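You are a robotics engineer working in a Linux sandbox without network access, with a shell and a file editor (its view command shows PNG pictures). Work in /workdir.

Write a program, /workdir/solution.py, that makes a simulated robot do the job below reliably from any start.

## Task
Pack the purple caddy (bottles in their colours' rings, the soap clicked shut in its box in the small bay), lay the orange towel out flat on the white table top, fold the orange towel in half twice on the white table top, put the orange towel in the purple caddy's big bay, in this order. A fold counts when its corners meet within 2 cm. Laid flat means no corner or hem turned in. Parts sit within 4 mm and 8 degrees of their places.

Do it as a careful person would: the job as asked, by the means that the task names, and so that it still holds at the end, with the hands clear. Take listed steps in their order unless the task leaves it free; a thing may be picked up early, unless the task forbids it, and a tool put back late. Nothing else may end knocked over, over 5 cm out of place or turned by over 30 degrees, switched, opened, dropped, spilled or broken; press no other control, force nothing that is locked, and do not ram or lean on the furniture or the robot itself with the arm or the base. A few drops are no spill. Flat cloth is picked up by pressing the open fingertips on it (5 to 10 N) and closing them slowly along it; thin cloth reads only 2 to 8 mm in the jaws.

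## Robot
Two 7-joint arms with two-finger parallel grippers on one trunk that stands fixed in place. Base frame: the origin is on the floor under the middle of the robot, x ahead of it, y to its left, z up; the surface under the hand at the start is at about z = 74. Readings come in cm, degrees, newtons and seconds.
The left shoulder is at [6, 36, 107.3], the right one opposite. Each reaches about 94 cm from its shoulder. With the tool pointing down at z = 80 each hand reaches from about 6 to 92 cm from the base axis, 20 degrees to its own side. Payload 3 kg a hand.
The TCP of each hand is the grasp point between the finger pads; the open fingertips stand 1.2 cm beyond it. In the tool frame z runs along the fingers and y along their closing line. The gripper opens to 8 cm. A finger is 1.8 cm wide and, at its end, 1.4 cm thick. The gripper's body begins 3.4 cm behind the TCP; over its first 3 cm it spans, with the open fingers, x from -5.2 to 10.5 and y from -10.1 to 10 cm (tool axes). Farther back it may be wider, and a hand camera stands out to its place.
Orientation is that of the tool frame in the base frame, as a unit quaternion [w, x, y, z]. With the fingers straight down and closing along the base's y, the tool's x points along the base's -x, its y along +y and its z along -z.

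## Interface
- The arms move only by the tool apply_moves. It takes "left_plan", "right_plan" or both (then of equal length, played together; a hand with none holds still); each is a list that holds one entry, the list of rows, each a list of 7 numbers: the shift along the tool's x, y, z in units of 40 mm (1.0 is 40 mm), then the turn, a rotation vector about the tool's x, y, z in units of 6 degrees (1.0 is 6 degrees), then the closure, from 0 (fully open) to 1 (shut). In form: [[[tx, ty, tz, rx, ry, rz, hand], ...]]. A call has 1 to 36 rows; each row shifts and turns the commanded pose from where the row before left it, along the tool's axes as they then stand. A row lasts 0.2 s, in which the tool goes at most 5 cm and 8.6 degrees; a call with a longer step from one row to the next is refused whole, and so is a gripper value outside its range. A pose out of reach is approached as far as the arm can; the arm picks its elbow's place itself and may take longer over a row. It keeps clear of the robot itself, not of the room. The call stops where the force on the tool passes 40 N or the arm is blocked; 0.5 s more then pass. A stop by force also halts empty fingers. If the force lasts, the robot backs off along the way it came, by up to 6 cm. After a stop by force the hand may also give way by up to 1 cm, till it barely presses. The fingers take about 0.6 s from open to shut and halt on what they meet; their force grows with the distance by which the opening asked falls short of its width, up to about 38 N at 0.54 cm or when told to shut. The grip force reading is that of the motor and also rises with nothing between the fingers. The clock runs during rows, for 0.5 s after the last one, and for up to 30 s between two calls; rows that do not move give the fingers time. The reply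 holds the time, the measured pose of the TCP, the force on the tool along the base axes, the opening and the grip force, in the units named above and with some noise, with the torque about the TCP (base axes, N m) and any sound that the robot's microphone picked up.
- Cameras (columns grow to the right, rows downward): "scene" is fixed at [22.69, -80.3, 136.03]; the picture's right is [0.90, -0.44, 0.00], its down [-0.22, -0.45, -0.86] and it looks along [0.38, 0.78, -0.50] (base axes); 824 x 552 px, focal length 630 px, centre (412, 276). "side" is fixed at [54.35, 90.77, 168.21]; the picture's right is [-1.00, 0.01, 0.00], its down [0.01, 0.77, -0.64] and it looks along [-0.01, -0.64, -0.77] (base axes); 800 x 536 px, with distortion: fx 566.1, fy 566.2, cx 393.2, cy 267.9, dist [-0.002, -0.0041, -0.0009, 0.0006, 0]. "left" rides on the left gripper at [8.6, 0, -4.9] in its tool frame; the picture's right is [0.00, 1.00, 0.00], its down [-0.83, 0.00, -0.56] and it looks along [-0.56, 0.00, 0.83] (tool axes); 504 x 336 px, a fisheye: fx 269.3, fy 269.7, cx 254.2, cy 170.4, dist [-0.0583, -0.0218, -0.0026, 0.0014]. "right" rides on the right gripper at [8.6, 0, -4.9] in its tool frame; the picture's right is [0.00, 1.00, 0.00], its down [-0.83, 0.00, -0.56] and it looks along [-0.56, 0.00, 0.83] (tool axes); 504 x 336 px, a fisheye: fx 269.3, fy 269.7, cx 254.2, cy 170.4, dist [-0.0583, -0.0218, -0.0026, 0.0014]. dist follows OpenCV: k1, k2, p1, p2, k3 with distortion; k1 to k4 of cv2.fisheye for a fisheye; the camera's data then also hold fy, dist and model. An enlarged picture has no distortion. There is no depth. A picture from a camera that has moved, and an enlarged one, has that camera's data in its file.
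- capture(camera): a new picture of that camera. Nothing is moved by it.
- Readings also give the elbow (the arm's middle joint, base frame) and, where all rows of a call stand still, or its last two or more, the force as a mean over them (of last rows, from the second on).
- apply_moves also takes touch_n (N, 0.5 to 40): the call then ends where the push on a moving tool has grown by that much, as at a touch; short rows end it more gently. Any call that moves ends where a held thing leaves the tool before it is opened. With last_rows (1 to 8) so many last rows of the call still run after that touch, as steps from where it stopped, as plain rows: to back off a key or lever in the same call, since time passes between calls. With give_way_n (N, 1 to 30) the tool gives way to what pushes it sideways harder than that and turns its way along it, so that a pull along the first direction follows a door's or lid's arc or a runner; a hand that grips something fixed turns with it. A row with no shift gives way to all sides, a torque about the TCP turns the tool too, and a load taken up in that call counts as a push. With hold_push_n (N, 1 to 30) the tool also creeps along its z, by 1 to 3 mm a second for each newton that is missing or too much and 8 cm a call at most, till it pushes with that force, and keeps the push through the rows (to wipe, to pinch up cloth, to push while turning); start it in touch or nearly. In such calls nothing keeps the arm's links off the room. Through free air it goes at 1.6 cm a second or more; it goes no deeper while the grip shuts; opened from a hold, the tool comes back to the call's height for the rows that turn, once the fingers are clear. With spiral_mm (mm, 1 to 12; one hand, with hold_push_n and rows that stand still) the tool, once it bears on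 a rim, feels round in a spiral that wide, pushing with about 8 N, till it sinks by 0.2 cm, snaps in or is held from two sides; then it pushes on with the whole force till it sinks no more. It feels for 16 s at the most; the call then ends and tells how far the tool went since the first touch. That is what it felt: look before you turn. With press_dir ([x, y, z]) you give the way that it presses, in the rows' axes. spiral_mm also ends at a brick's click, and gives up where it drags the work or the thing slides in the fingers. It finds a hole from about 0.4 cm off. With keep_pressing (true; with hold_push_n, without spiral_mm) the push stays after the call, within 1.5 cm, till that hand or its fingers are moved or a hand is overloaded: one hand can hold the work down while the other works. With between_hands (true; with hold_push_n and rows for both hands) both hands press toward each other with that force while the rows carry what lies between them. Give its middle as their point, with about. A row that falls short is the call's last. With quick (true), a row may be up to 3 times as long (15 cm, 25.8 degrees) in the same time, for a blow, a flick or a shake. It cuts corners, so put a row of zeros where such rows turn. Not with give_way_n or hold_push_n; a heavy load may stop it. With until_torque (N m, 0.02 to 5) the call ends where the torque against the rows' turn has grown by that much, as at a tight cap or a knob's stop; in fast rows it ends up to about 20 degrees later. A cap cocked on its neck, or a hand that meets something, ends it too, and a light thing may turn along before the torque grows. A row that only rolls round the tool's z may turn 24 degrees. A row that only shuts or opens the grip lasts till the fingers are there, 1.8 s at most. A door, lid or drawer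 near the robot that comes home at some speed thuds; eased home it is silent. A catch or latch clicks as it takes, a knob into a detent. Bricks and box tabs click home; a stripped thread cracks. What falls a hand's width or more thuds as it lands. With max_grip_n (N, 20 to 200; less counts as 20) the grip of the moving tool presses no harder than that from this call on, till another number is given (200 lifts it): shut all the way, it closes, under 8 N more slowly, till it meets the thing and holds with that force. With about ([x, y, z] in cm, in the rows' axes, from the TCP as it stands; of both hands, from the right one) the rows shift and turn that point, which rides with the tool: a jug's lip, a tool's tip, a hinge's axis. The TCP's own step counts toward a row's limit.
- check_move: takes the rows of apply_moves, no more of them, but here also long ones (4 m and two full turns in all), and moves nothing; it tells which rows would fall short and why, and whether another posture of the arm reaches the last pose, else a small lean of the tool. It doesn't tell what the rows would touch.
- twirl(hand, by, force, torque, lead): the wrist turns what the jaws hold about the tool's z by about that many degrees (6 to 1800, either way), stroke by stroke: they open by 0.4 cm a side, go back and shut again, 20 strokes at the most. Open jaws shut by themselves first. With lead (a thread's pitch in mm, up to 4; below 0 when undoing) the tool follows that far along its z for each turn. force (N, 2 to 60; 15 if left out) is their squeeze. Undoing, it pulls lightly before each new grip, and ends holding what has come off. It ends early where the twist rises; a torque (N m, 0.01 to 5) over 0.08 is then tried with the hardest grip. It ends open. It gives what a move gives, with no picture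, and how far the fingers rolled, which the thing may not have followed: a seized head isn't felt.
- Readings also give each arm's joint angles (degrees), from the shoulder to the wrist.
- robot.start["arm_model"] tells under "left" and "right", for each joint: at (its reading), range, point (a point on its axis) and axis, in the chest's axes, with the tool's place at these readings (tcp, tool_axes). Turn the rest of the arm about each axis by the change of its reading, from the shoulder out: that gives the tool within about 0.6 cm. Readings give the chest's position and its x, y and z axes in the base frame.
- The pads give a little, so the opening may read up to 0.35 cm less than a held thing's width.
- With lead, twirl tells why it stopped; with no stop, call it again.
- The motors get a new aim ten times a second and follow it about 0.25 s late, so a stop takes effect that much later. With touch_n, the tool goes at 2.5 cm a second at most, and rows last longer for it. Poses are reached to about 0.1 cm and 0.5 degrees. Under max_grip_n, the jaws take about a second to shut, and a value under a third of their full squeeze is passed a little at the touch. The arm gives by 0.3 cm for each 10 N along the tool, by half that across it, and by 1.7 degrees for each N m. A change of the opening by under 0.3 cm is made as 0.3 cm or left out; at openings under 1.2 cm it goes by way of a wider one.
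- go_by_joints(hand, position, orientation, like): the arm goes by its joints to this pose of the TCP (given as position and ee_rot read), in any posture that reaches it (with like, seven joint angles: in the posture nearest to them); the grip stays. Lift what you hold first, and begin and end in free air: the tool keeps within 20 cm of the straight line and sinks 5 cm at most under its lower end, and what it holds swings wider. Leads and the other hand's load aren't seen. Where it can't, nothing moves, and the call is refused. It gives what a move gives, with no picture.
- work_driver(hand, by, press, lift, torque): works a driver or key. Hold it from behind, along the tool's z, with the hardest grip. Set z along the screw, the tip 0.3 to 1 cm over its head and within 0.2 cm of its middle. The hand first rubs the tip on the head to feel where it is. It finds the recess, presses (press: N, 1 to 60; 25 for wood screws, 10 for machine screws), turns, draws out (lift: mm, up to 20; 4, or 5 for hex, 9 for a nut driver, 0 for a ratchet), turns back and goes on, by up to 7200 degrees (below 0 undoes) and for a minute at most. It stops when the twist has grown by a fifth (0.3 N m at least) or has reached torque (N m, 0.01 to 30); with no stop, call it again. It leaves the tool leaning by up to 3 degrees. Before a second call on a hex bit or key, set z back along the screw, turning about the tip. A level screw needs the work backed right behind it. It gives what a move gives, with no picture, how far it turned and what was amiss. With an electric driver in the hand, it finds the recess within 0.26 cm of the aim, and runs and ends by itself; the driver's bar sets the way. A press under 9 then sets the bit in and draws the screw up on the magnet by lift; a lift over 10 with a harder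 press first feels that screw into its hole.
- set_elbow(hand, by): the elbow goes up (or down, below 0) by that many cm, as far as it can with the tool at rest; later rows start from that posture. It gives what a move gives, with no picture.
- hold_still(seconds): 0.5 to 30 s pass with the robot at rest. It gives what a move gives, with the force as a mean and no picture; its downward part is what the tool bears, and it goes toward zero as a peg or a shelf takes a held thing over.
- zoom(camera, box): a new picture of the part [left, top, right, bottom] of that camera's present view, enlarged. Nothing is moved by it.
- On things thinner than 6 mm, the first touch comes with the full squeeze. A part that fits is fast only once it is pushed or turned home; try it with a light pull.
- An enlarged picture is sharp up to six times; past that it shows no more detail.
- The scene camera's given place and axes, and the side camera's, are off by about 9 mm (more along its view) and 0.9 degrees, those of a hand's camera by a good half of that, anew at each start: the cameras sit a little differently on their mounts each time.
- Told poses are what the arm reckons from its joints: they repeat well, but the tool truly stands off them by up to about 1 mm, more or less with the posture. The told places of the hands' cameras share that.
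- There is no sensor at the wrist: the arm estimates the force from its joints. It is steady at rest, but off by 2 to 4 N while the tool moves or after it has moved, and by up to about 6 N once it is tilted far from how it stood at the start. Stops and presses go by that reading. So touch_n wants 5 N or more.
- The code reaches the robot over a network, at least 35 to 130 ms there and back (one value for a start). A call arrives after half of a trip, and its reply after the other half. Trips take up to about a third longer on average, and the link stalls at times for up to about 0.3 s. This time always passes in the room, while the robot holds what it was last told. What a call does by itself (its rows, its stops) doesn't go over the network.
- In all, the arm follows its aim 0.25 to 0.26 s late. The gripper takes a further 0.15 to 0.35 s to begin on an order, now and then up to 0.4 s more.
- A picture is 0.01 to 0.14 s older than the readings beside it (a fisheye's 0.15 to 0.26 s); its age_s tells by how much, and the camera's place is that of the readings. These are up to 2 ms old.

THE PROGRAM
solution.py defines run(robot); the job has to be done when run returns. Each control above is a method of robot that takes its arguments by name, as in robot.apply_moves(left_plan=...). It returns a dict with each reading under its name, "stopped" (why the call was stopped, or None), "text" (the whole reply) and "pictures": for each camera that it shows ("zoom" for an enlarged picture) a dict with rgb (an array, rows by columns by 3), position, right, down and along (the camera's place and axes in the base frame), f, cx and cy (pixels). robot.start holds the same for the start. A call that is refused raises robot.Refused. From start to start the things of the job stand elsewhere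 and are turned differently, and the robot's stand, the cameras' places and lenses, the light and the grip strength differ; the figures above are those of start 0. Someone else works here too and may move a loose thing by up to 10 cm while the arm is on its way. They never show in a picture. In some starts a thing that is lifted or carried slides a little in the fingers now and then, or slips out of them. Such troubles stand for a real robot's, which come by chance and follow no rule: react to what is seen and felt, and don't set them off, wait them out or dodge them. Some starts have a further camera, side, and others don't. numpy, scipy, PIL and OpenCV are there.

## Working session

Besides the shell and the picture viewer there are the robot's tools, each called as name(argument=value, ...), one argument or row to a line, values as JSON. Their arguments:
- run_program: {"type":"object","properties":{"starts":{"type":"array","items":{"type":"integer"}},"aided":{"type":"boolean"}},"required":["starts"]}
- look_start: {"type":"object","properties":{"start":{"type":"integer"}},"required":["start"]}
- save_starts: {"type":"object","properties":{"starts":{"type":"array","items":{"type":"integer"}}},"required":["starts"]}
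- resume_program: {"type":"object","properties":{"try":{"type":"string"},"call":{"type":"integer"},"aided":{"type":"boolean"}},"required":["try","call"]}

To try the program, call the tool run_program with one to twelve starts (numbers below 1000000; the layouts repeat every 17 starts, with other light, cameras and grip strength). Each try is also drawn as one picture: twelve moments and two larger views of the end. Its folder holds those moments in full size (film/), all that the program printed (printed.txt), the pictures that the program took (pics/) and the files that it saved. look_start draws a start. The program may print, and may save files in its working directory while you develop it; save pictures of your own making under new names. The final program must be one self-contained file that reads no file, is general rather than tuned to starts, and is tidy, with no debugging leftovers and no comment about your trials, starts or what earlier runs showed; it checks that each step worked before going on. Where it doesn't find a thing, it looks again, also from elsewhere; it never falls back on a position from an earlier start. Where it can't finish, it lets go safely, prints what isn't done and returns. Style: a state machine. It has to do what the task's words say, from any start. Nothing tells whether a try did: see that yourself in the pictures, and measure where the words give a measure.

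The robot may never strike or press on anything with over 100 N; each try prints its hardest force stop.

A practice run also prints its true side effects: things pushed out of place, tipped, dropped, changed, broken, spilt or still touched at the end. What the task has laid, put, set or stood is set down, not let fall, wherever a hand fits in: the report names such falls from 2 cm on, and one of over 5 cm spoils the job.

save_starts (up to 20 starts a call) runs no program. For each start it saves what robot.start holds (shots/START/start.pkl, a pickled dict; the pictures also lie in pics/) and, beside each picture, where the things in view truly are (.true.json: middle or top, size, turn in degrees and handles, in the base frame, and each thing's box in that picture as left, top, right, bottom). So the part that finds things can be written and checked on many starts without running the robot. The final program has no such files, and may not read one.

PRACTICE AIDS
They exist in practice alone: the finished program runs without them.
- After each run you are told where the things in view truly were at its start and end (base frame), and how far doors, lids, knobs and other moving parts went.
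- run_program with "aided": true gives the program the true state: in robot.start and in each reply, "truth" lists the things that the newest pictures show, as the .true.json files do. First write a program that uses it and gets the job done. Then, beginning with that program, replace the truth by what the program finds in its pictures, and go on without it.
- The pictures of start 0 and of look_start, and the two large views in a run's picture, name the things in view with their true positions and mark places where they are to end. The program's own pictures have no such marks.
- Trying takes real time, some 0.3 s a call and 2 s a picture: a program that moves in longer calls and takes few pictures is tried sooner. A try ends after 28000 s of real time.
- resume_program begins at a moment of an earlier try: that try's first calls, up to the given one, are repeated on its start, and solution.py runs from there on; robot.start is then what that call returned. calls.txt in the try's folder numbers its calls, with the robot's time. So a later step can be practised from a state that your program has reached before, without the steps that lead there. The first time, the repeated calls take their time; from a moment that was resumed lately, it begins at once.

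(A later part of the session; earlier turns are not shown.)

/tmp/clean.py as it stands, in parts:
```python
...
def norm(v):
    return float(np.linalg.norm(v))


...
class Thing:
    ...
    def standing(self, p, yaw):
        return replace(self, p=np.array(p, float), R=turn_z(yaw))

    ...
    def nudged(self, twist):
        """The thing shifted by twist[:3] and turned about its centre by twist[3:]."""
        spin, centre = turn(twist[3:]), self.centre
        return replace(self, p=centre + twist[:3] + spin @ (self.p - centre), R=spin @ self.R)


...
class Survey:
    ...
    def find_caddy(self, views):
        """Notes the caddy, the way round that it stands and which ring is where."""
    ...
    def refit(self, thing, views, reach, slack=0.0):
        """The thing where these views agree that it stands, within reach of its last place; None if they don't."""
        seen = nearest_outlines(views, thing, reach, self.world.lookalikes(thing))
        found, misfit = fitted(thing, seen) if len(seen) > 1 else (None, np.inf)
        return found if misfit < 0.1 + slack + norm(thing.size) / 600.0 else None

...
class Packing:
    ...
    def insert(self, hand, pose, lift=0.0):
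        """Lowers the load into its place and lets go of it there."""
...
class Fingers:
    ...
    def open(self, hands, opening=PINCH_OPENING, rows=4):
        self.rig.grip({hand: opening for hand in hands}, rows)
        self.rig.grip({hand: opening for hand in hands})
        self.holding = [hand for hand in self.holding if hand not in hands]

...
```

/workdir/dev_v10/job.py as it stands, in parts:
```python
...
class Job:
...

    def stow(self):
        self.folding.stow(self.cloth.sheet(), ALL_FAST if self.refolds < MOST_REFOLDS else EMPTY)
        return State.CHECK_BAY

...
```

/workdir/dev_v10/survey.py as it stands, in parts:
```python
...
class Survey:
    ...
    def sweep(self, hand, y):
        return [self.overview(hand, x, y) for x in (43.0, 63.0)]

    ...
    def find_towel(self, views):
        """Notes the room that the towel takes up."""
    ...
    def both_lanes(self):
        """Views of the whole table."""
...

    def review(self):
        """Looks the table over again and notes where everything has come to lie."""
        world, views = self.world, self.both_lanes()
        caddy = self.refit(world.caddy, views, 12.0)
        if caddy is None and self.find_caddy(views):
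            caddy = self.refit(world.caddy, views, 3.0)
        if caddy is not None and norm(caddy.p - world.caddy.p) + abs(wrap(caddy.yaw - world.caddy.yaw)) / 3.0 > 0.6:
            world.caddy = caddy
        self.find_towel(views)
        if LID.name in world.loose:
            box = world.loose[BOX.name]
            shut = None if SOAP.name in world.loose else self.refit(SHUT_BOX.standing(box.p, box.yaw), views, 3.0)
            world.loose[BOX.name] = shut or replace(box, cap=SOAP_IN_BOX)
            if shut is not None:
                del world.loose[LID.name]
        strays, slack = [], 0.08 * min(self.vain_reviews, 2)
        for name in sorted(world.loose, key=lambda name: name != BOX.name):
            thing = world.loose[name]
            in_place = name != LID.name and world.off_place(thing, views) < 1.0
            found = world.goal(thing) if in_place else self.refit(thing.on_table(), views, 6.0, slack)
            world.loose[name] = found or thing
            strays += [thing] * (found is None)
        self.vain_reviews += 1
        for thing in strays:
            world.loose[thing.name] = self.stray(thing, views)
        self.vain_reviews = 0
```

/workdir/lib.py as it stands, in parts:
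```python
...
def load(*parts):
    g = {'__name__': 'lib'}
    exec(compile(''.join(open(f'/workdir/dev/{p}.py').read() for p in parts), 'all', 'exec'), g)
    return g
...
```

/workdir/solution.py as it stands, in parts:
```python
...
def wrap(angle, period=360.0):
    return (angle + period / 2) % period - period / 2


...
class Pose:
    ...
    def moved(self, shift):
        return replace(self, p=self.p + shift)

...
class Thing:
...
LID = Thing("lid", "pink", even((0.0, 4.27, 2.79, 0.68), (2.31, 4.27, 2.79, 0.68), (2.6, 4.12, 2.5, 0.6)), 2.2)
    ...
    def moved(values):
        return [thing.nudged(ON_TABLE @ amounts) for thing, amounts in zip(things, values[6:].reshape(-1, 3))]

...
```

```bash
cd /workdir; sed -n 8,45p dev/world.py; sed -n 100,137p dev/world.py; cat dev/dbg.py | head -60; grep -n "def look" -A8 dev/core.py; sed -n 100,160p dev/things.py
```

```text
class World:
    """Where the table and the things on it were last seen."""

    def __init__(self):
        self.low, self.high = np.array([15.0, -90.0]), np.array([115.0, 90.0])
        self.caddy = None
        self.rings = {}               # colour: place in the caddy
        self.loose = {}               # name: thing that is not in its place yet
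        self.packed = {}              # name: thing that is in the caddy
        self.towel = []               # clouds of points round the towel

    def goal(self, thing):
        """The thing as it is to stand in the end."""
        if thing.round:
            return thing.standing(self.caddy.place(self.rings[thing.colour]), 0.0)
        if thing.name == BOX.name:
            return thing.standing(self.caddy.place(SMALL_BAY), self.caddy.yaw + 90.0)
        box = self.loose[BOX.name]
        return thing.standing(box.place(UP * (SOAP_SEAT if thing.name == SOAP.name else LID_SEAT)), box.yaw)

    def things(self, *but):
        every = list(self.loose.values()) + [self.goal(thing) for thing in self.packed.values()]
        return [thing for thing in every if thing.name not in but]

    def lookalikes(self, thing):
        """What else has this thing's colour and is not right under or over it."""
        rings = [Thing("ring", colour, RING, p=self.caddy.place(place)) for colour, place in self.rings.items()]
        return [other for other in self.things(thing.name) + rings
                if other.colour == thing.colour and norm((other.centre - thing.centre)[:2]) > 2.0]

    def obstacles(self, *but):
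        clouds = [self.caddy.place(part) for part in CADDY_PARTS]
        for thing in self.things(*but):
            clouds += [thing.points] if thing.cap is None else [thing.points, thing.place(thing.cap)]
        return Obstacles(clouds + self.towel, self.high[1])

    def grid(self, cell):
        """The step that stands a fallen thing up, or that first lays a bottle where there is room for that."""
        obstacles = self.obstacles(thing.name)
        spots = self.free_spots(thing, (thing.centre + 2.0 * HANDY) / 3.0)[:120:4]
        stops = [(thing.standing(spot, thing.yaw), RIGHTING_PITCHES if thing.round else PITCHES) for spot in spots]
        if thing.round:
            stops += [(thing.lying(spot + UP * thing.size[0] / 2, yaw), (-90.0, 90.0))
                      for spot in spots[:6] for yaw in (180.0, 90.0, -90.0)]
        ways = (best_transfer(thing, stop, obstacles, obstacles, pitches) for stop, pitches in stops)
        return next((way for way in ways if way is not None and way.score > 0.5), None)

    def follow(self, view, name, reach, load=None):
        """Looks for a loose thing within reach of its last place and notes the new one; None if it is not seen."""
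        thing = self.loose[name]
        hiders = self.lookalikes(thing) + ([load] if load else [])
        allowed = 0.27 if thing.p[2] > TABLE_Z + 0.3 else 0.17          # its colour shines on the walls of a bay
        for span in sorted({2.0, reach}):
            for outline in outlines(view, thing, span, hiders)[:2]:
                found, misfit = fitted(thing, [outline])
                if norm(found.p - thing.p) > 1.0 or misfit > 0.08:
                    found, misfit = min((found, misfit), fitted_any_way_round(found, [outline]), key=lambda fit: fit[1])
                log('   follow', name, 'whole', outline.whole, 'misfit', misfit, 'moved', found.p - thing.p)  # DBG
                if misfit < allowed and outline.whole > (0.3 if norm(found.p - thing.p) < 1.0 else 0.9):
                    self.loose[name] = found
                    return found
        return None

    def off_place(self, thing, views, witnesses=1):
        """How far the thing is from its goal, where so many views have to show it. A ring leaves no play."""
        goal = self.goal(thing)
        log('   shown', thing.name, [shown_share(view, goal) for view in views])  # DBG
        if np.mean(sorted(shown_share(view, goal) for view in views)[-witnesses:]) < 0.72:
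            return np.inf
        if thing.round:
            return 0.0
        seen = nearest_outlines(views, goal, 2.0, self.lookalikes(goal))
        found, misfit = fitted(goal, seen) if seen else (goal, np.inf)
        log('   placed', thing.name, [len(o.normals) for o in seen], misfit, found.p - goal.p, wrap(found.yaw - goal.yaw))  # DBG
        return np.inf if misfit > 0.25 or abs(wrap(found.yaw - goal.yaw, 180.0)) > 6.0 else norm(found.p - goal.p)

# ---- development helpers
import time as _time, pickle as _pickle
_T0 = _time.time()
def log(*a):
    print('[%4.0f]' % (_time.time() - _T0), *[_r(x) for x in a], flush=True, file=_LOG)
_LOG = open('log.txt', 'a') if __name__ != 'lib' else None
def _r(x):
    if isinstance(x, np.ndarray): return np.round(x, 2).tolist()
    if isinstance(x, (list, tuple)): return [_r(y) for y in x]
    return round(float(x), 2) if isinstance(x, (float, np.floating)) else x
def truth(rig, cam='scene'):
    r = rig.robot.capture(camera=cam)
    return {t['name']: t for t in r.get('truth', [])}
def st(rig, tag, hands=HANDS):
    log(tag, rig.state['time_s'], *[f"{h[0]} {rig.state[h+'_position']} F{rig.state[h+'_force']} w{rig.width(h)} J{np.round(rig.state[h+'_joint angles']).astype(int).tolist()}" for h in hands], rig.sounds, rig.state.get('stopped') and rig.state['stopped'][:90])
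_NAMES = {'red bottle': 'rinse bottle', 'green bottle': 'shampoo bottle', 'soap': 'soap bar', 'soap box': 'soap box', 'lid': 'soap box lid', 'caddy': 'bath caddy'}
def true_of(rig, name):
    return {t['name']: t for t in rig.state.get('truth') or []}.get(_NAMES.get(name, name))
def report(rig, thing, tag):
    t = thing and true_of(rig, thing.name)
    if not t: return
    c = thing.place(UP * t['size'][2] / 2)
    log('   error', thing.name, tag, c - t['centre'], 'yaw', 0. if thing.round else wrap(thing.yaw - t['yaw'] - 90 * (thing.name == 'caddy'), 180.), 'true tilt', t.get('tilt'), 'at', t['centre'])
_SHOWN = [0]
def show(rig, cloths, tag):
    t = true_of(rig, 'orange towel')
    ims = []
    for c in cloths:
        ch = c.chart
        im = (ch.rgb * 1.1).clip(0, 255).astype(np.uint8) // np.where(ch.seen, 1, 2).astype(np.uint8)[..., None]
        im = np.ascontiguousarray(im)
        cv2.drawContours(im, cv2.findContours(c.mask.astype(np.uint8), cv2.RETR_LIST, 1)[0], -1, (0, 0, 0), 1)
        px = lambda xy: tuple(int(v) for v in ((np.asarray(xy) - ch.low) / ch.cell)[::-1])
        for tip in c.tips(): cv2.line(im, px(tip.p), px(tip.p + 4 * tip.inward), (0, 0, 255), 2)
        for k, p in enumerate(t['own_corners'] if t else []):
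            cv2.circle(im, px(ch.cast(np.array([p], float))[0]), 5, [(255, 0, 0), (0, 200, 0), (0, 160, 255), (255, 0, 255)][k], 2)
        ims.append(im[::-1, ::-1])
    _SHOWN[0] += 1
    cv2.imwrite('t%02d_%s.png' % (_SHOWN[0], tag), np.hstack(ims)[..., ::-1])
    if tag == 'over':
        c = list(cloths)[0]; s = c.sheet()
        log('  cloth', _SHOWN[0], 'share', c.share, 'whole', c.whole, 'sides', s.sides, 'gaps', [c.gap(p) for p in s.corners], 'corners', s.corners,
            'TRUE', t and (t.get('lies_open'), t['top_z'], t['own_corners']))
def true_corners(rig, tag):
    t = true_of(rig, 'orange towel')
    if t: log('   TRUE', tag, t['own_corners'], t.get('lies_open'), t['top_z'])
def towel_now(rig, tag):
    if not rig.robot.start.get('truth'): return
    t = truth(rig).get('orange towel')
    if t: log('   NOW', tag, t['own_corners'], t['top_z'])
289:    def look(self, hand):
290-        """A picture from this hand's camera, taken once the arm has come to rest."""
291-        self.wait(0.5)
292-        picture = self.note(self.robot.capture(camera=hand))["pictures"][hand]
293-        return View(picture, self.mounts[hand], self.width(hand))
RING_RADIUS, RING_HEIGHT = 2.3, 2.35
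RING = turned((0.0, 2.48), (RING_HEIGHT, 2.48))
RING_PLACES = np.array([[-16.38, -1.87, 0.5], [-16.37, -8.02, 0.5]])
SMALL_BAY, BIG_BAY = np.array([-16.4, 6.25, 0.5]), np.array([3.4, 0.0, 0.5])
BIG_BAY_SIZE = np.array([32.4, 22.2])

ANY_WAY = np.diag([1.0, 1.0, 1.0, 10.0, 10.0, 10.0])
ON_TABLE = ANY_WAY[:, [0, 1, 5]]         # the ways that a standing thing moves


def outlines(view, thing, reach, hiders=()):
    """The outlines of the patches in the thing's colour within reach of where it should show, nearest first."""
    if not view.project(thing.points)[1].any():
        return []
    distance, radius = norm(view.p - thing.centre), norm(thing.size) / 2
    chart = Chart.facing(view, thing.centre, min(1.25 * radius + reach, 2.5 * distance))
    for other in hiders:
        if view.project(other.hull)[1].any():
            chart.seen &= ~chart.grown(chart.inside(chart.cast(other.hull)), 0.3)
    expected = chart.inside(chart.cast(thing.points))
    chart.seen &= chart.grown(expected, reach)
    parts = chart.parts(chart.mask(thing.colour, 0.0), thing.gap, 0.08 * expected.sum() * chart.cell ** 2)
    parts.sort(key=lambda part: -(part & expected).sum())
    found = [Outline(chart, part, None if thing.cap is None else thing.place(thing.cap)) for part in parts]
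    return [outline for outline in found if len(outline.normals) >= 8]


def nearest_outlines(views, thing, reach, hiders):
    """The likeliest outline of the thing in each view that shows one."""
    return [outline for view in views for outline in outlines(view, thing, reach, hiders)[:1]]


def shown_share(view, thing):
    """How much of the place where the thing's upper part should show has its colour."""
    upper = thing.points[thing.body[:, 2] > 0.8 * thing.size[2]]
    if not view.project(upper.mean(axis=0))[1]:
        return 0.0
    chart = Chart.facing(view, thing.centre, norm(thing.size))
    face = chart.inside(chart.cast(upper)) & chart.seen
    if thing.round:
        face &= ~chart.inside(chart.cast(thing.place(thing.cap)))
    return float(chart.mask(thing.colour, 0.0)[face].sum() / max(face.sum(), 1))


def robust_fit(misfit, start):
    rough = least_squares(misfit, start, loss="soft_l1", f_scale=0.15, max_nfev=15)
    return least_squares(misfit, rough.x, loss="cauchy", f_scale=0.1, max_nfev=10)


def fitted(thing, seen, ways=ON_TABLE):
    """The thing moved in these ways to where it fits the outlines best, and the mean misfit that is left."""
    def misfit(amounts):
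        points = thing.nudged(ways @ amounts).points
        return np.concatenate([outline.misfit(points) for outline in seen] + [0.02 * amounts])
    fit = robust_fit(misfit, np.zeros(ways.shape[1]))
    return thing.nudged(ways @ fit.x), float(np.minimum(abs(fit.fun[:-len(fit.x)]), 0.6).mean())


def fitted_any_way_round(thing, seen):
    turns = (0.0,) if thing.round else (0.0, 60.0, 120.0)
    return min((fitted(thing.nudged(np.r_[np.zeros(5), angle]), seen) for angle in turns), key=lambda fit: fit[1])
```

```bash
cd /workdir; grep -n "pickle" dev/*.py | grep -v "^dev/x_" ; cat lib.py | head -20; python3 - <<'E'
import glob,json,os
d='runs/141_start1023/pics/'
fs=sorted(glob.glob(d+'*right.json'))
for f in fs[:8]+fs[-6:]:
    j=json.load(open(f)); print(os.path.basename(f),j.get('position'),j.get('along'))
print(j.keys())
E
grep -n "class View" -A28 dev/view.py
```

```text
dev/base0.py:1:import numpy as np, cv2, time, os, pickle
dev/dbg.py:3:import time as _time, pickle as _pickle
dev/job.py:113:        _pickle.dump((self.rig.mounts, self.world.low, self.world.high, self.world.caddy.p, self.world.caddy.yaw, self.world.rings), open('world.pkl', 'wb'))  # DBG
import json, glob, pickle, numpy as np
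from PIL import Image
def load(*parts):
    g = {'__name__': 'lib'}
    exec(compile(''.join(open(f'/workdir/dev/{p}.py').read() for p in parts), 'all', 'exec'), g)
    return g
def pic(path):
    p = json.load(open(path[:-4] + '.json')); p['rgb'] = np.array(Image.open(path).convert('RGB')); return p
def things(i):
    T = {}
    for f in glob.glob(f'/workdir/shots/{i}/pics/*.true.json'):
        for t in json.load(open(f))['things']: T[t['name']] = t
    return T
000_right.json [52.66, -30.59, 106.21] [0.5622, 0.0002, -0.8271]
003_right.json [35.55, -45.64, 118.56] [0.38, 0.0036, -0.925]
007_right.json [55.54, -45.64, 118.58] [0.3799, 0.0039, -0.925]
024_right.json [61.62, -43.14, 100.95] [0.0629, -0.5564, -0.8286]
028_right.json [60.52, -51.0, 106.92] [0.1319, 0.5432, -0.8292]
032_right.json [70.66, -50.42, 99.91] [-0.5334, 0.1794, -0.8267]
058_right.json [56.77, 8.08, 96.23] [-0.0586, 0.5594, -0.8268]
068_right.json [53.4, -55.12, 94.12] [0.4853, 0.282, -0.8276]
691_right.json [77.54, -27.35, 93.85] [-0.0027, 0.5614, -0.8276]
703_right.json [69.15, -27.8, 86.9] [-0.001, 0.5652, -0.8249]
718_right.json [57.91, -17.42, 125.01] [0.2976, 0.0012, -0.9547]
748_right.json [57.91, -17.35, 124.99] [0.298, -0.0004, -0.9546]
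753_right.json [49.27, -11.32, 94.79] [0.5607, 0.0004, -0.828]
772_right.json [61.01, -44.15, 125.27] [0.2933, 0.0047, -0.956]
dict_keys(['position', 'right', 'down', 'along', 'f', 'cx', 'cy', 'fy', 'dist', 'model', 'age_s'])
10:class View:
11-    """One picture with its camera. `mount` corrects the camera's told place and axes;
12-    `opening` is that of the fingers which stand in a hand's picture."""
13-
14-    def __init__(self, picture, mount=np.zeros(6), opening=None):
15-        self.opening = opening
16-        self.focal = np.array([picture["f"], picture.get("fy", picture["f"])], float)
17-        self.centre = np.array([picture["cx"], picture["cy"]], float)
18-        self.fisheye = np.array(picture["dist"][:4]) if picture.get("model") == "fisheye" else None
19-        axes = np.array([picture["right"], picture["down"], picture["along"]], float).T
20-        self.told = np.array(picture["position"], float), Rotation.from_matrix(axes).as_matrix()
21-        self.remount(mount)
22-        smooth = cv2.GaussianBlur(picture["rgb"].astype(np.float32), (0, 0), 0.7)
23-        self.rgb = smooth / self.tint(picture["rgb"]).astype(np.float32)
24-
25-    def remount(self, mount):
26-        self.p = self.told[0] + self.told[1] @ mount[:3]
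27-        self.R = self.told[1] @ turn(mount[3:])
28-
29-    @staticmethod
30-    def tint(rgb):
31-        """The colour cast of the picture's bright greys, which are mostly the table."""
32-        pixels = cv2.blur(rgb, (5, 5))[::3, ::3].reshape(-1, 3).astype(float)
33-        top = pixels.max(axis=1)
34-        grey = pixels[(np.ptp(pixels, axis=1) < 0.22 * top) & (top < 250) & (top > 40)]
35-        if len(grey) < 50:
36-            return np.ones(3)
37-        grey = grey[grey.sum(axis=1) >= np.median(grey.sum(axis=1))]
38-        return np.median(grey / grey.mean(axis=1, keepdims=True), axis=0)
```

```bash
cd /workdir; cat > /tmp/cad.py <<'E'
import sys,glob,pickle,time,numpy as np
sys.path.insert(0,'/workdir'); import lib
g=lib.load(*'core view things plan world hands survey packing cloth towel dbg job'.split()); g['log']=lambda *a:None
rng=np.random.default_rng(0)
for s in sys.argv[1:]:
    d=f'runs/141_start{s}/'
    mounts,low,high,p,yaw,rings=pickle.load(open(d+'world.pkl','rb'))
    fs=sorted(glob.glob(d+'pics/*right.png'))
    views=[g['View'](lib.pic(f),mounts['right'],8.0) for f in (fs[-3],fs[-1])]
    w=g['World'](); w.low,w.high,w.rings=low,high,rings; true=g['CADDY'].standing(p,yaw)
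    sv=g['Survey'](None,w,None); out=[]
    for k in range(4):
        sh=np.r_[g['direction'](rng.uniform(0,360))*(0,4,8,10)[k],0,0,0,(0,5,-10,12)[k]]
        w.caddy=true.nudged(sh); t=time.time()
        c=sv.refit(w.caddy,views,12.0); how='r'
        if c is None and sv.find_caddy(views): c=sv.refit(w.caddy,views,3.0); how='f'
        out.append('%s %s'%(how,None if c is None else '%.2f/%.1f'%(np.linalg.norm(c.p-true.p),g['wrap'](c.yaw-true.yaw))))
    print(s,out,'%.1fs'%(time.time()-t),flush=True)
E
python3 /tmp/cad.py 1012 1013 1014 1015 1016 1017 & python3 /tmp/cad.py 1018 1019 1020 1021 1022 1023; wait
```

```text
1012 ['r 0.07/-0.3', 'r 0.06/-0.4', 'r 0.07/-0.4', 'r 0.12/0.1'] 0.2s
1018 ['r 0.12/0.1', 'r 0.12/0.0', 'f None', 'f None'] 0.7s
1013 ['f None', 'f None', 'f None', 'r 0.24/-0.5'] 0.2s
1019 ['f None', 'f None', 'f None', 'f None'] 1.1s
1014 ['r 0.26/-0.1', 'r 0.28/-0.3', 'r 0.27/-0.1', 'f 0.27/-0.1'] 1.0s
1020 ['r 0.15/-0.2', 'r 0.13/-0.3', 'r 0.17/-0.3', 'f 0.15/-0.3'] 0.7s
1015 ['r 0.31/0.0', 'r 0.33/0.1', 'r 0.32/0.1', 'f 0.30/0.1'] 1.1s
1021 ['r 0.13/-0.1', 'r 0.18/-0.2', 'r 0.14/-0.2', 'f 0.14/-0.2'] 0.7s
1016 ['r 0.12/-0.2', 'f 0.14/-0.2', 'f 0.14/-0.2', 'f 0.14/-0.2'] 0.7s
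1022 ['f 0.18/-0.2', 'r 0.18/-0.1', 'f 0.18/-0.2', 'f 0.18/-0.2'] 0.8s
1023 ['r 0.18/0.1', 'r 0.17/0.0', 'r 0.17/0.0', 'r 0.19/-0.1'] 0.1s
1017 ['f None', 'f None', 'f None', 'f None'] 0.6s
```

```bash
cd /workdir; python3 - <<'E'
s=open('/tmp/cad.py').read()
a=s.index("        c=sv.refit(w.caddy,views,12.0)"); b=s.index("    print(s,out")
s=s[:a]+"""        seen=g['nearest_outlines'](views,w.caddy,12.0,[]); c,m=g['fitted'](w.caddy,seen)
        out.append('%d m%.2f %.2f/%.1f'%(len(seen),m,np.linalg.norm(c.p-true.p),g['wrap'](c.yaw-true.yaw)))
    ok=sv.find_caddy(views); c=w.caddy; out.append('find %s %.2f/%.1f %s'%(ok,np.linalg.norm(c.p-true.p),g['wrap'](c.yaw-true.yaw),all((w.rings[k]==rings[k]).all() for k in rings)))
"""+s[b:]
open('/tmp/cad2.py','w').write(s)
E
python3 /tmp/cad2.py 1012 1013 1014 1015 1016 1017 & python3 /tmp/cad2.py 1018 1019 1020 1021 1022 1023; wait
```

```text
1012 ['2 m0.11 0.07/-0.3', '2 m0.11 0.06/-0.4', '2 m0.11 0.07/-0.4', '2 m0.17 0.12/0.1', 'find True 0.15/-0.5 True'] 0.7s
1018 ['2 m0.17 0.12/0.1', '2 m0.17 0.12/0.0', '2 m0.19 0.13/-0.0', '2 m0.18 0.12/0.0', 'find True 0.31/0.1 True'] 0.6s
1019 ['2 m0.19 0.02/-0.1', '2 m0.19 0.01/-0.0', '2 m0.20 0.01/-0.1', '2 m0.20 0.01/-0.0', 'find True 0.06/-0.1 True'] 0.7s
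1013 ['2 m0.19 0.15/0.0', '2 m0.20 0.17/0.0', '2 m0.23 0.17/-0.0', '2 m0.17 0.24/-0.5', 'find True 0.17/-0.1 True'] 1.0s
1020 ['2 m0.16 0.15/-0.2', '2 m0.16 0.13/-0.3', '2 m0.16 0.17/-0.3', '2 m0.21 0.27/-0.0', 'find True 0.07/-0.1 True'] 1.0s
1014 ['2 m0.16 0.26/-0.1', '2 m0.16 0.28/-0.3', '2 m0.15 0.27/-0.1', '2 m0.19 0.24/0.0', 'find True 0.44/-0.5 True'] 1.0s
1021 ['2 m0.17 0.13/-0.1', '2 m0.18 0.18/-0.2', '2 m0.18 0.14/-0.2', '2 m0.20 0.17/-0.1', 'find True 0.17/-0.0 True'] 0.9s
1015 ['2 m0.17 0.31/0.0', '2 m0.17 0.33/0.1', '2 m0.17 0.32/0.1', '2 m0.18 0.31/-0.3', 'find True 0.35/-0.1 True'] 1.0s
1022 ['2 m0.18 0.17/-0.2', '2 m0.17 0.18/-0.1', '2 m0.18 0.16/-0.3', '2 m0.20 0.21/-0.1', 'find True 0.23/-0.1 True'] 1.0s
1016 ['2 m0.16 0.12/-0.2', '2 m0.19 0.09/-0.2', '2 m0.20 0.11/-0.2', '2 m0.23 0.10/-0.2', 'find True 0.15/-0.2 True'] 1.0s
1023 ['2 m0.10 0.18/0.1', '2 m0.09 0.17/0.0', '2 m0.10 0.17/0.0', '2 m0.11 0.19/-0.1', 'find True 0.22/-0.0 True'] 1.0s
1017 ['2 m0.19 0.17/-0.2', '2 m0.19 0.16/-0.2', '2 m0.21 0.18/-0.3', '2 m0.21 0.18/-0.4', 'find True 0.13/-0.1 True'] 1.0s
```

```bash
cd /workdir; cat > /tmp/cad3.py <<'E'
import sys,glob,pickle,time,json,numpy as np
sys.path.insert(0,'/workdir'); import lib
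g=lib.load(*'core view things plan world hands survey packing cloth towel dbg job'.split()); g['log']=lambda *a:None
for d in sys.argv[1:]:
    d+='/'
    try: mounts,low,high,p,yaw,rings=pickle.load(open(d+'world.pkl','rb'))
    except Exception: continue
    fs=[f for f in sorted(glob.glob(d+'pics/*.png')) if f.endswith(('left.png','right.png'))]
    J=[json.load(open(f[:-4]+'.json')) for f in fs]
    sw=[abs(j['position'][2]-118.57)<1.2 and min(abs(j['position'][0]-35.5),abs(j['position'][0]-55.5))<1.2 for j in J]
    i=10
    while i<len(fs)-4:
        if all(sw[i:i+4]):
            views=[g['View'](lib.pic(f),mounts['left' if 'left' in f else 'right'],8.0) for f in fs[i:i+4]]
            true=g['CADDY'].standing(p,yaw); out=[]
            for sh in (0,8):
                guess=true.nudged(np.r_[sh*.6,sh*.8,0,0,0,sh])
                seen=g['nearest_outlines'](views,guess,12.0,[]); c,m=g['fitted'](guess,seen)
                out.append('%d m%.2f %.2f/%.1f'%(len(seen),m,np.linalg.norm(c.p-true.p),g['wrap'](c.yaw-true.yaw)))
            print(d,i,out,flush=True); i+=4
        else: i+=1
E
python3 /tmp/cad3.py runs/141_start* & python3 /tmp/cad3.py runs/128_start*; wait
```

```text
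runs/141_start1012/ 17 ['4 m0.13 0.03/-0.5', '4 m0.13 0.05/-0.4']
runs/128_start1010/ 17 ['4 m0.06 0.04/-0.3', '4 m0.07 0.05/-0.2']
runs/141_start1012/ 25 ['4 m0.12 0.07/-0.5', '4 m0.12 0.05/-0.4']
runs/128_start1010/ 25 ['4 m0.06 0.05/-0.3', '4 m0.07 0.06/-0.3']
runs/141_start1012/ 30 ['4 m0.11 0.05/-0.4', '4 m0.12 0.05/-0.4']
runs/128_start1010/ 29 ['4 m0.06 0.04/-0.3', '4 m0.06 0.04/-0.2']
runs/141_start1012/ 43 ['4 m0.12 0.02/-0.5', '4 m0.13 0.04/-0.3']
runs/141_start1015/ 14 ['4 m0.04 0.30/-0.3', '4 m0.04 0.31/-0.3']
runs/141_start1015/ 19 ['4 m0.04 0.33/-0.2', '4 m0.04 0.34/-0.2']
runs/141_start1015/ 30 ['4 m0.07 0.30/-0.4', '4 m0.08 0.30/-0.3']
runs/141_start1017/ 17 ['4 m0.06 0.05/-0.2', '4 m0.05 0.04/-0.3']
runs/141_start1021/ 14 ['4 m0.07 0.18/-0.1', '4 m0.07 0.27/0.2']
runs/141_start1021/ 22 ['4 m0.11 0.18/-0.3', '4 m0.11 0.23/-0.2']
runs/141_start1022/ 20 ['4 m0.06 0.14/-0.3', '4 m0.06 0.15/-0.3']
runs/141_start1023/ 20 ['4 m0.04 0.15/0.1', '4 m0.04 0.15/0.0']
```

```bash
cd /workdir; python3 - <<'E'
p='dev/survey.py'; s=open(p).read()
old=s[s.index("    def review(self):"):s.index("        self.find_towel(views)\n        if LID.name")]
print(old)
new='''    def follow_caddy(self, views):
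        """Notes where the caddy stands now, if it has been moved. What is packed in it mars its outline a little."""
        world, slack = self.world, 0.12
        caddy = self.refit(world.caddy, views, 12.0, slack)
        if caddy is None and self.find_caddy(views):
            caddy = self.refit(world.caddy, views, 3.0, slack)
        if caddy is not None and norm(caddy.p - world.caddy.p) + abs(wrap(caddy.yaw - world.caddy.yaw)) / 3.0 > 0.6:
            world.caddy = caddy

    def review(self):
        """Looks the table over again and notes where everything has come to lie."""
        world, views = self.world, self.both_lanes()
        self.follow_caddy(views)
'''
s=s.replace(old,new); open(p,'w').write(s)
p='dev/job.py'; s=open(p).read()
old="    def stow(self):\n"
s=s.replace(old,old+'''        self.survey.follow_caddy(self.survey.sweep("right", self.world.caddy.p[1]))\n''')
open(p,'w').write(s)
E
git diff --no-index dev_v10 dev | head -60; ./clean.sh; sed -n 1,60p solution.py; awk 'length>120' solution.py | head; grep -n "DBG\|log(\|print(" solution.py
```

```text
    def review(self):
        """Looks the table over again and notes where everything has come to lie."""
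        world, views = self.world, self.both_lanes()
        caddy = self.refit(world.caddy, views, 12.0)
        if caddy is None and self.find_caddy(views):
            caddy = self.refit(world.caddy, views, 3.0)
        if caddy is not None and norm(caddy.p - world.caddy.p) + abs(wrap(caddy.yaw - world.caddy.yaw)) / 3.0 > 0.6:
            world.caddy = caddy

2508 solution.py
"""Pack the caddy, then spread, fold and stow the towel.

Lengths are in cm and angles in degrees, in the robot's base frame.
"""
from dataclasses import dataclass, field, replace
from enum import Enum, auto

import cv2
import numpy as np
from scipy import ndimage
from scipy.optimize import least_squares
from scipy.spatial.transform import Rotation

HANDS = ("left", "right")
SIDE = {"left": 1.0, "right": -1.0}
OTHER = {"left": "right", "right": "left"}
SHOULDER = {h: np.array([6.0, 36.0 * SIDE[h], 107.3]) for h in HANDS}
TABLE_Z = 74.0
TIP = 1.2                    # the fingertips stand this far beyond the TCP
FINGER = 1.4                 # and are this thick
FULL_OPENING = 8.0
UP = np.array([0.0, 0.0, 1.0])
FINGERS_DOWN = np.diag([-1.0, 1.0, -1.0])


class Setback(Exception):
    """A step did not work; the state machine looks again and goes on from there."""


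# ---------------------------------------------------------------- geometry

def unit(v):
    v = np.asarray(v, float)
    return v / max(np.linalg.norm(v), 1e-9)


def norm(v):
    return float(np.linalg.norm(v))


def heading(v):
    return float(np.degrees(np.arctan2(v[1], v[0])))


def direction(angle):
    return np.array([np.cos(np.radians(angle)), np.sin(np.radians(angle))])


def wrap(angle, period=360.0):
    return (angle + period / 2) % period - period / 2


def at(xy, z):
    return np.array([xy[0], xy[1], z], float)


def turn(rotvec):
    return Rotation.from_rotvec(np.asarray(rotvec, float), degrees=True).as_matrix()


255:                print(f"the {hand} arm keeps its posture: {refusal}")
657:    shade = np.log(cv2.GaussianBlur(chart.brightness, (0, 0), 0.15 / chart.cell) + 5.0)
666:    shades = [np.where(chart.seen & (chart.saturation < 0.45), np.log(chart.brightness + 5.0), np.nan)
2346:                print(f"{state.name}: {setback}")
2504:        print("Not done: " + ", ".join(undone) + "." if undone else "The job is done.")bash: git: command not found
```

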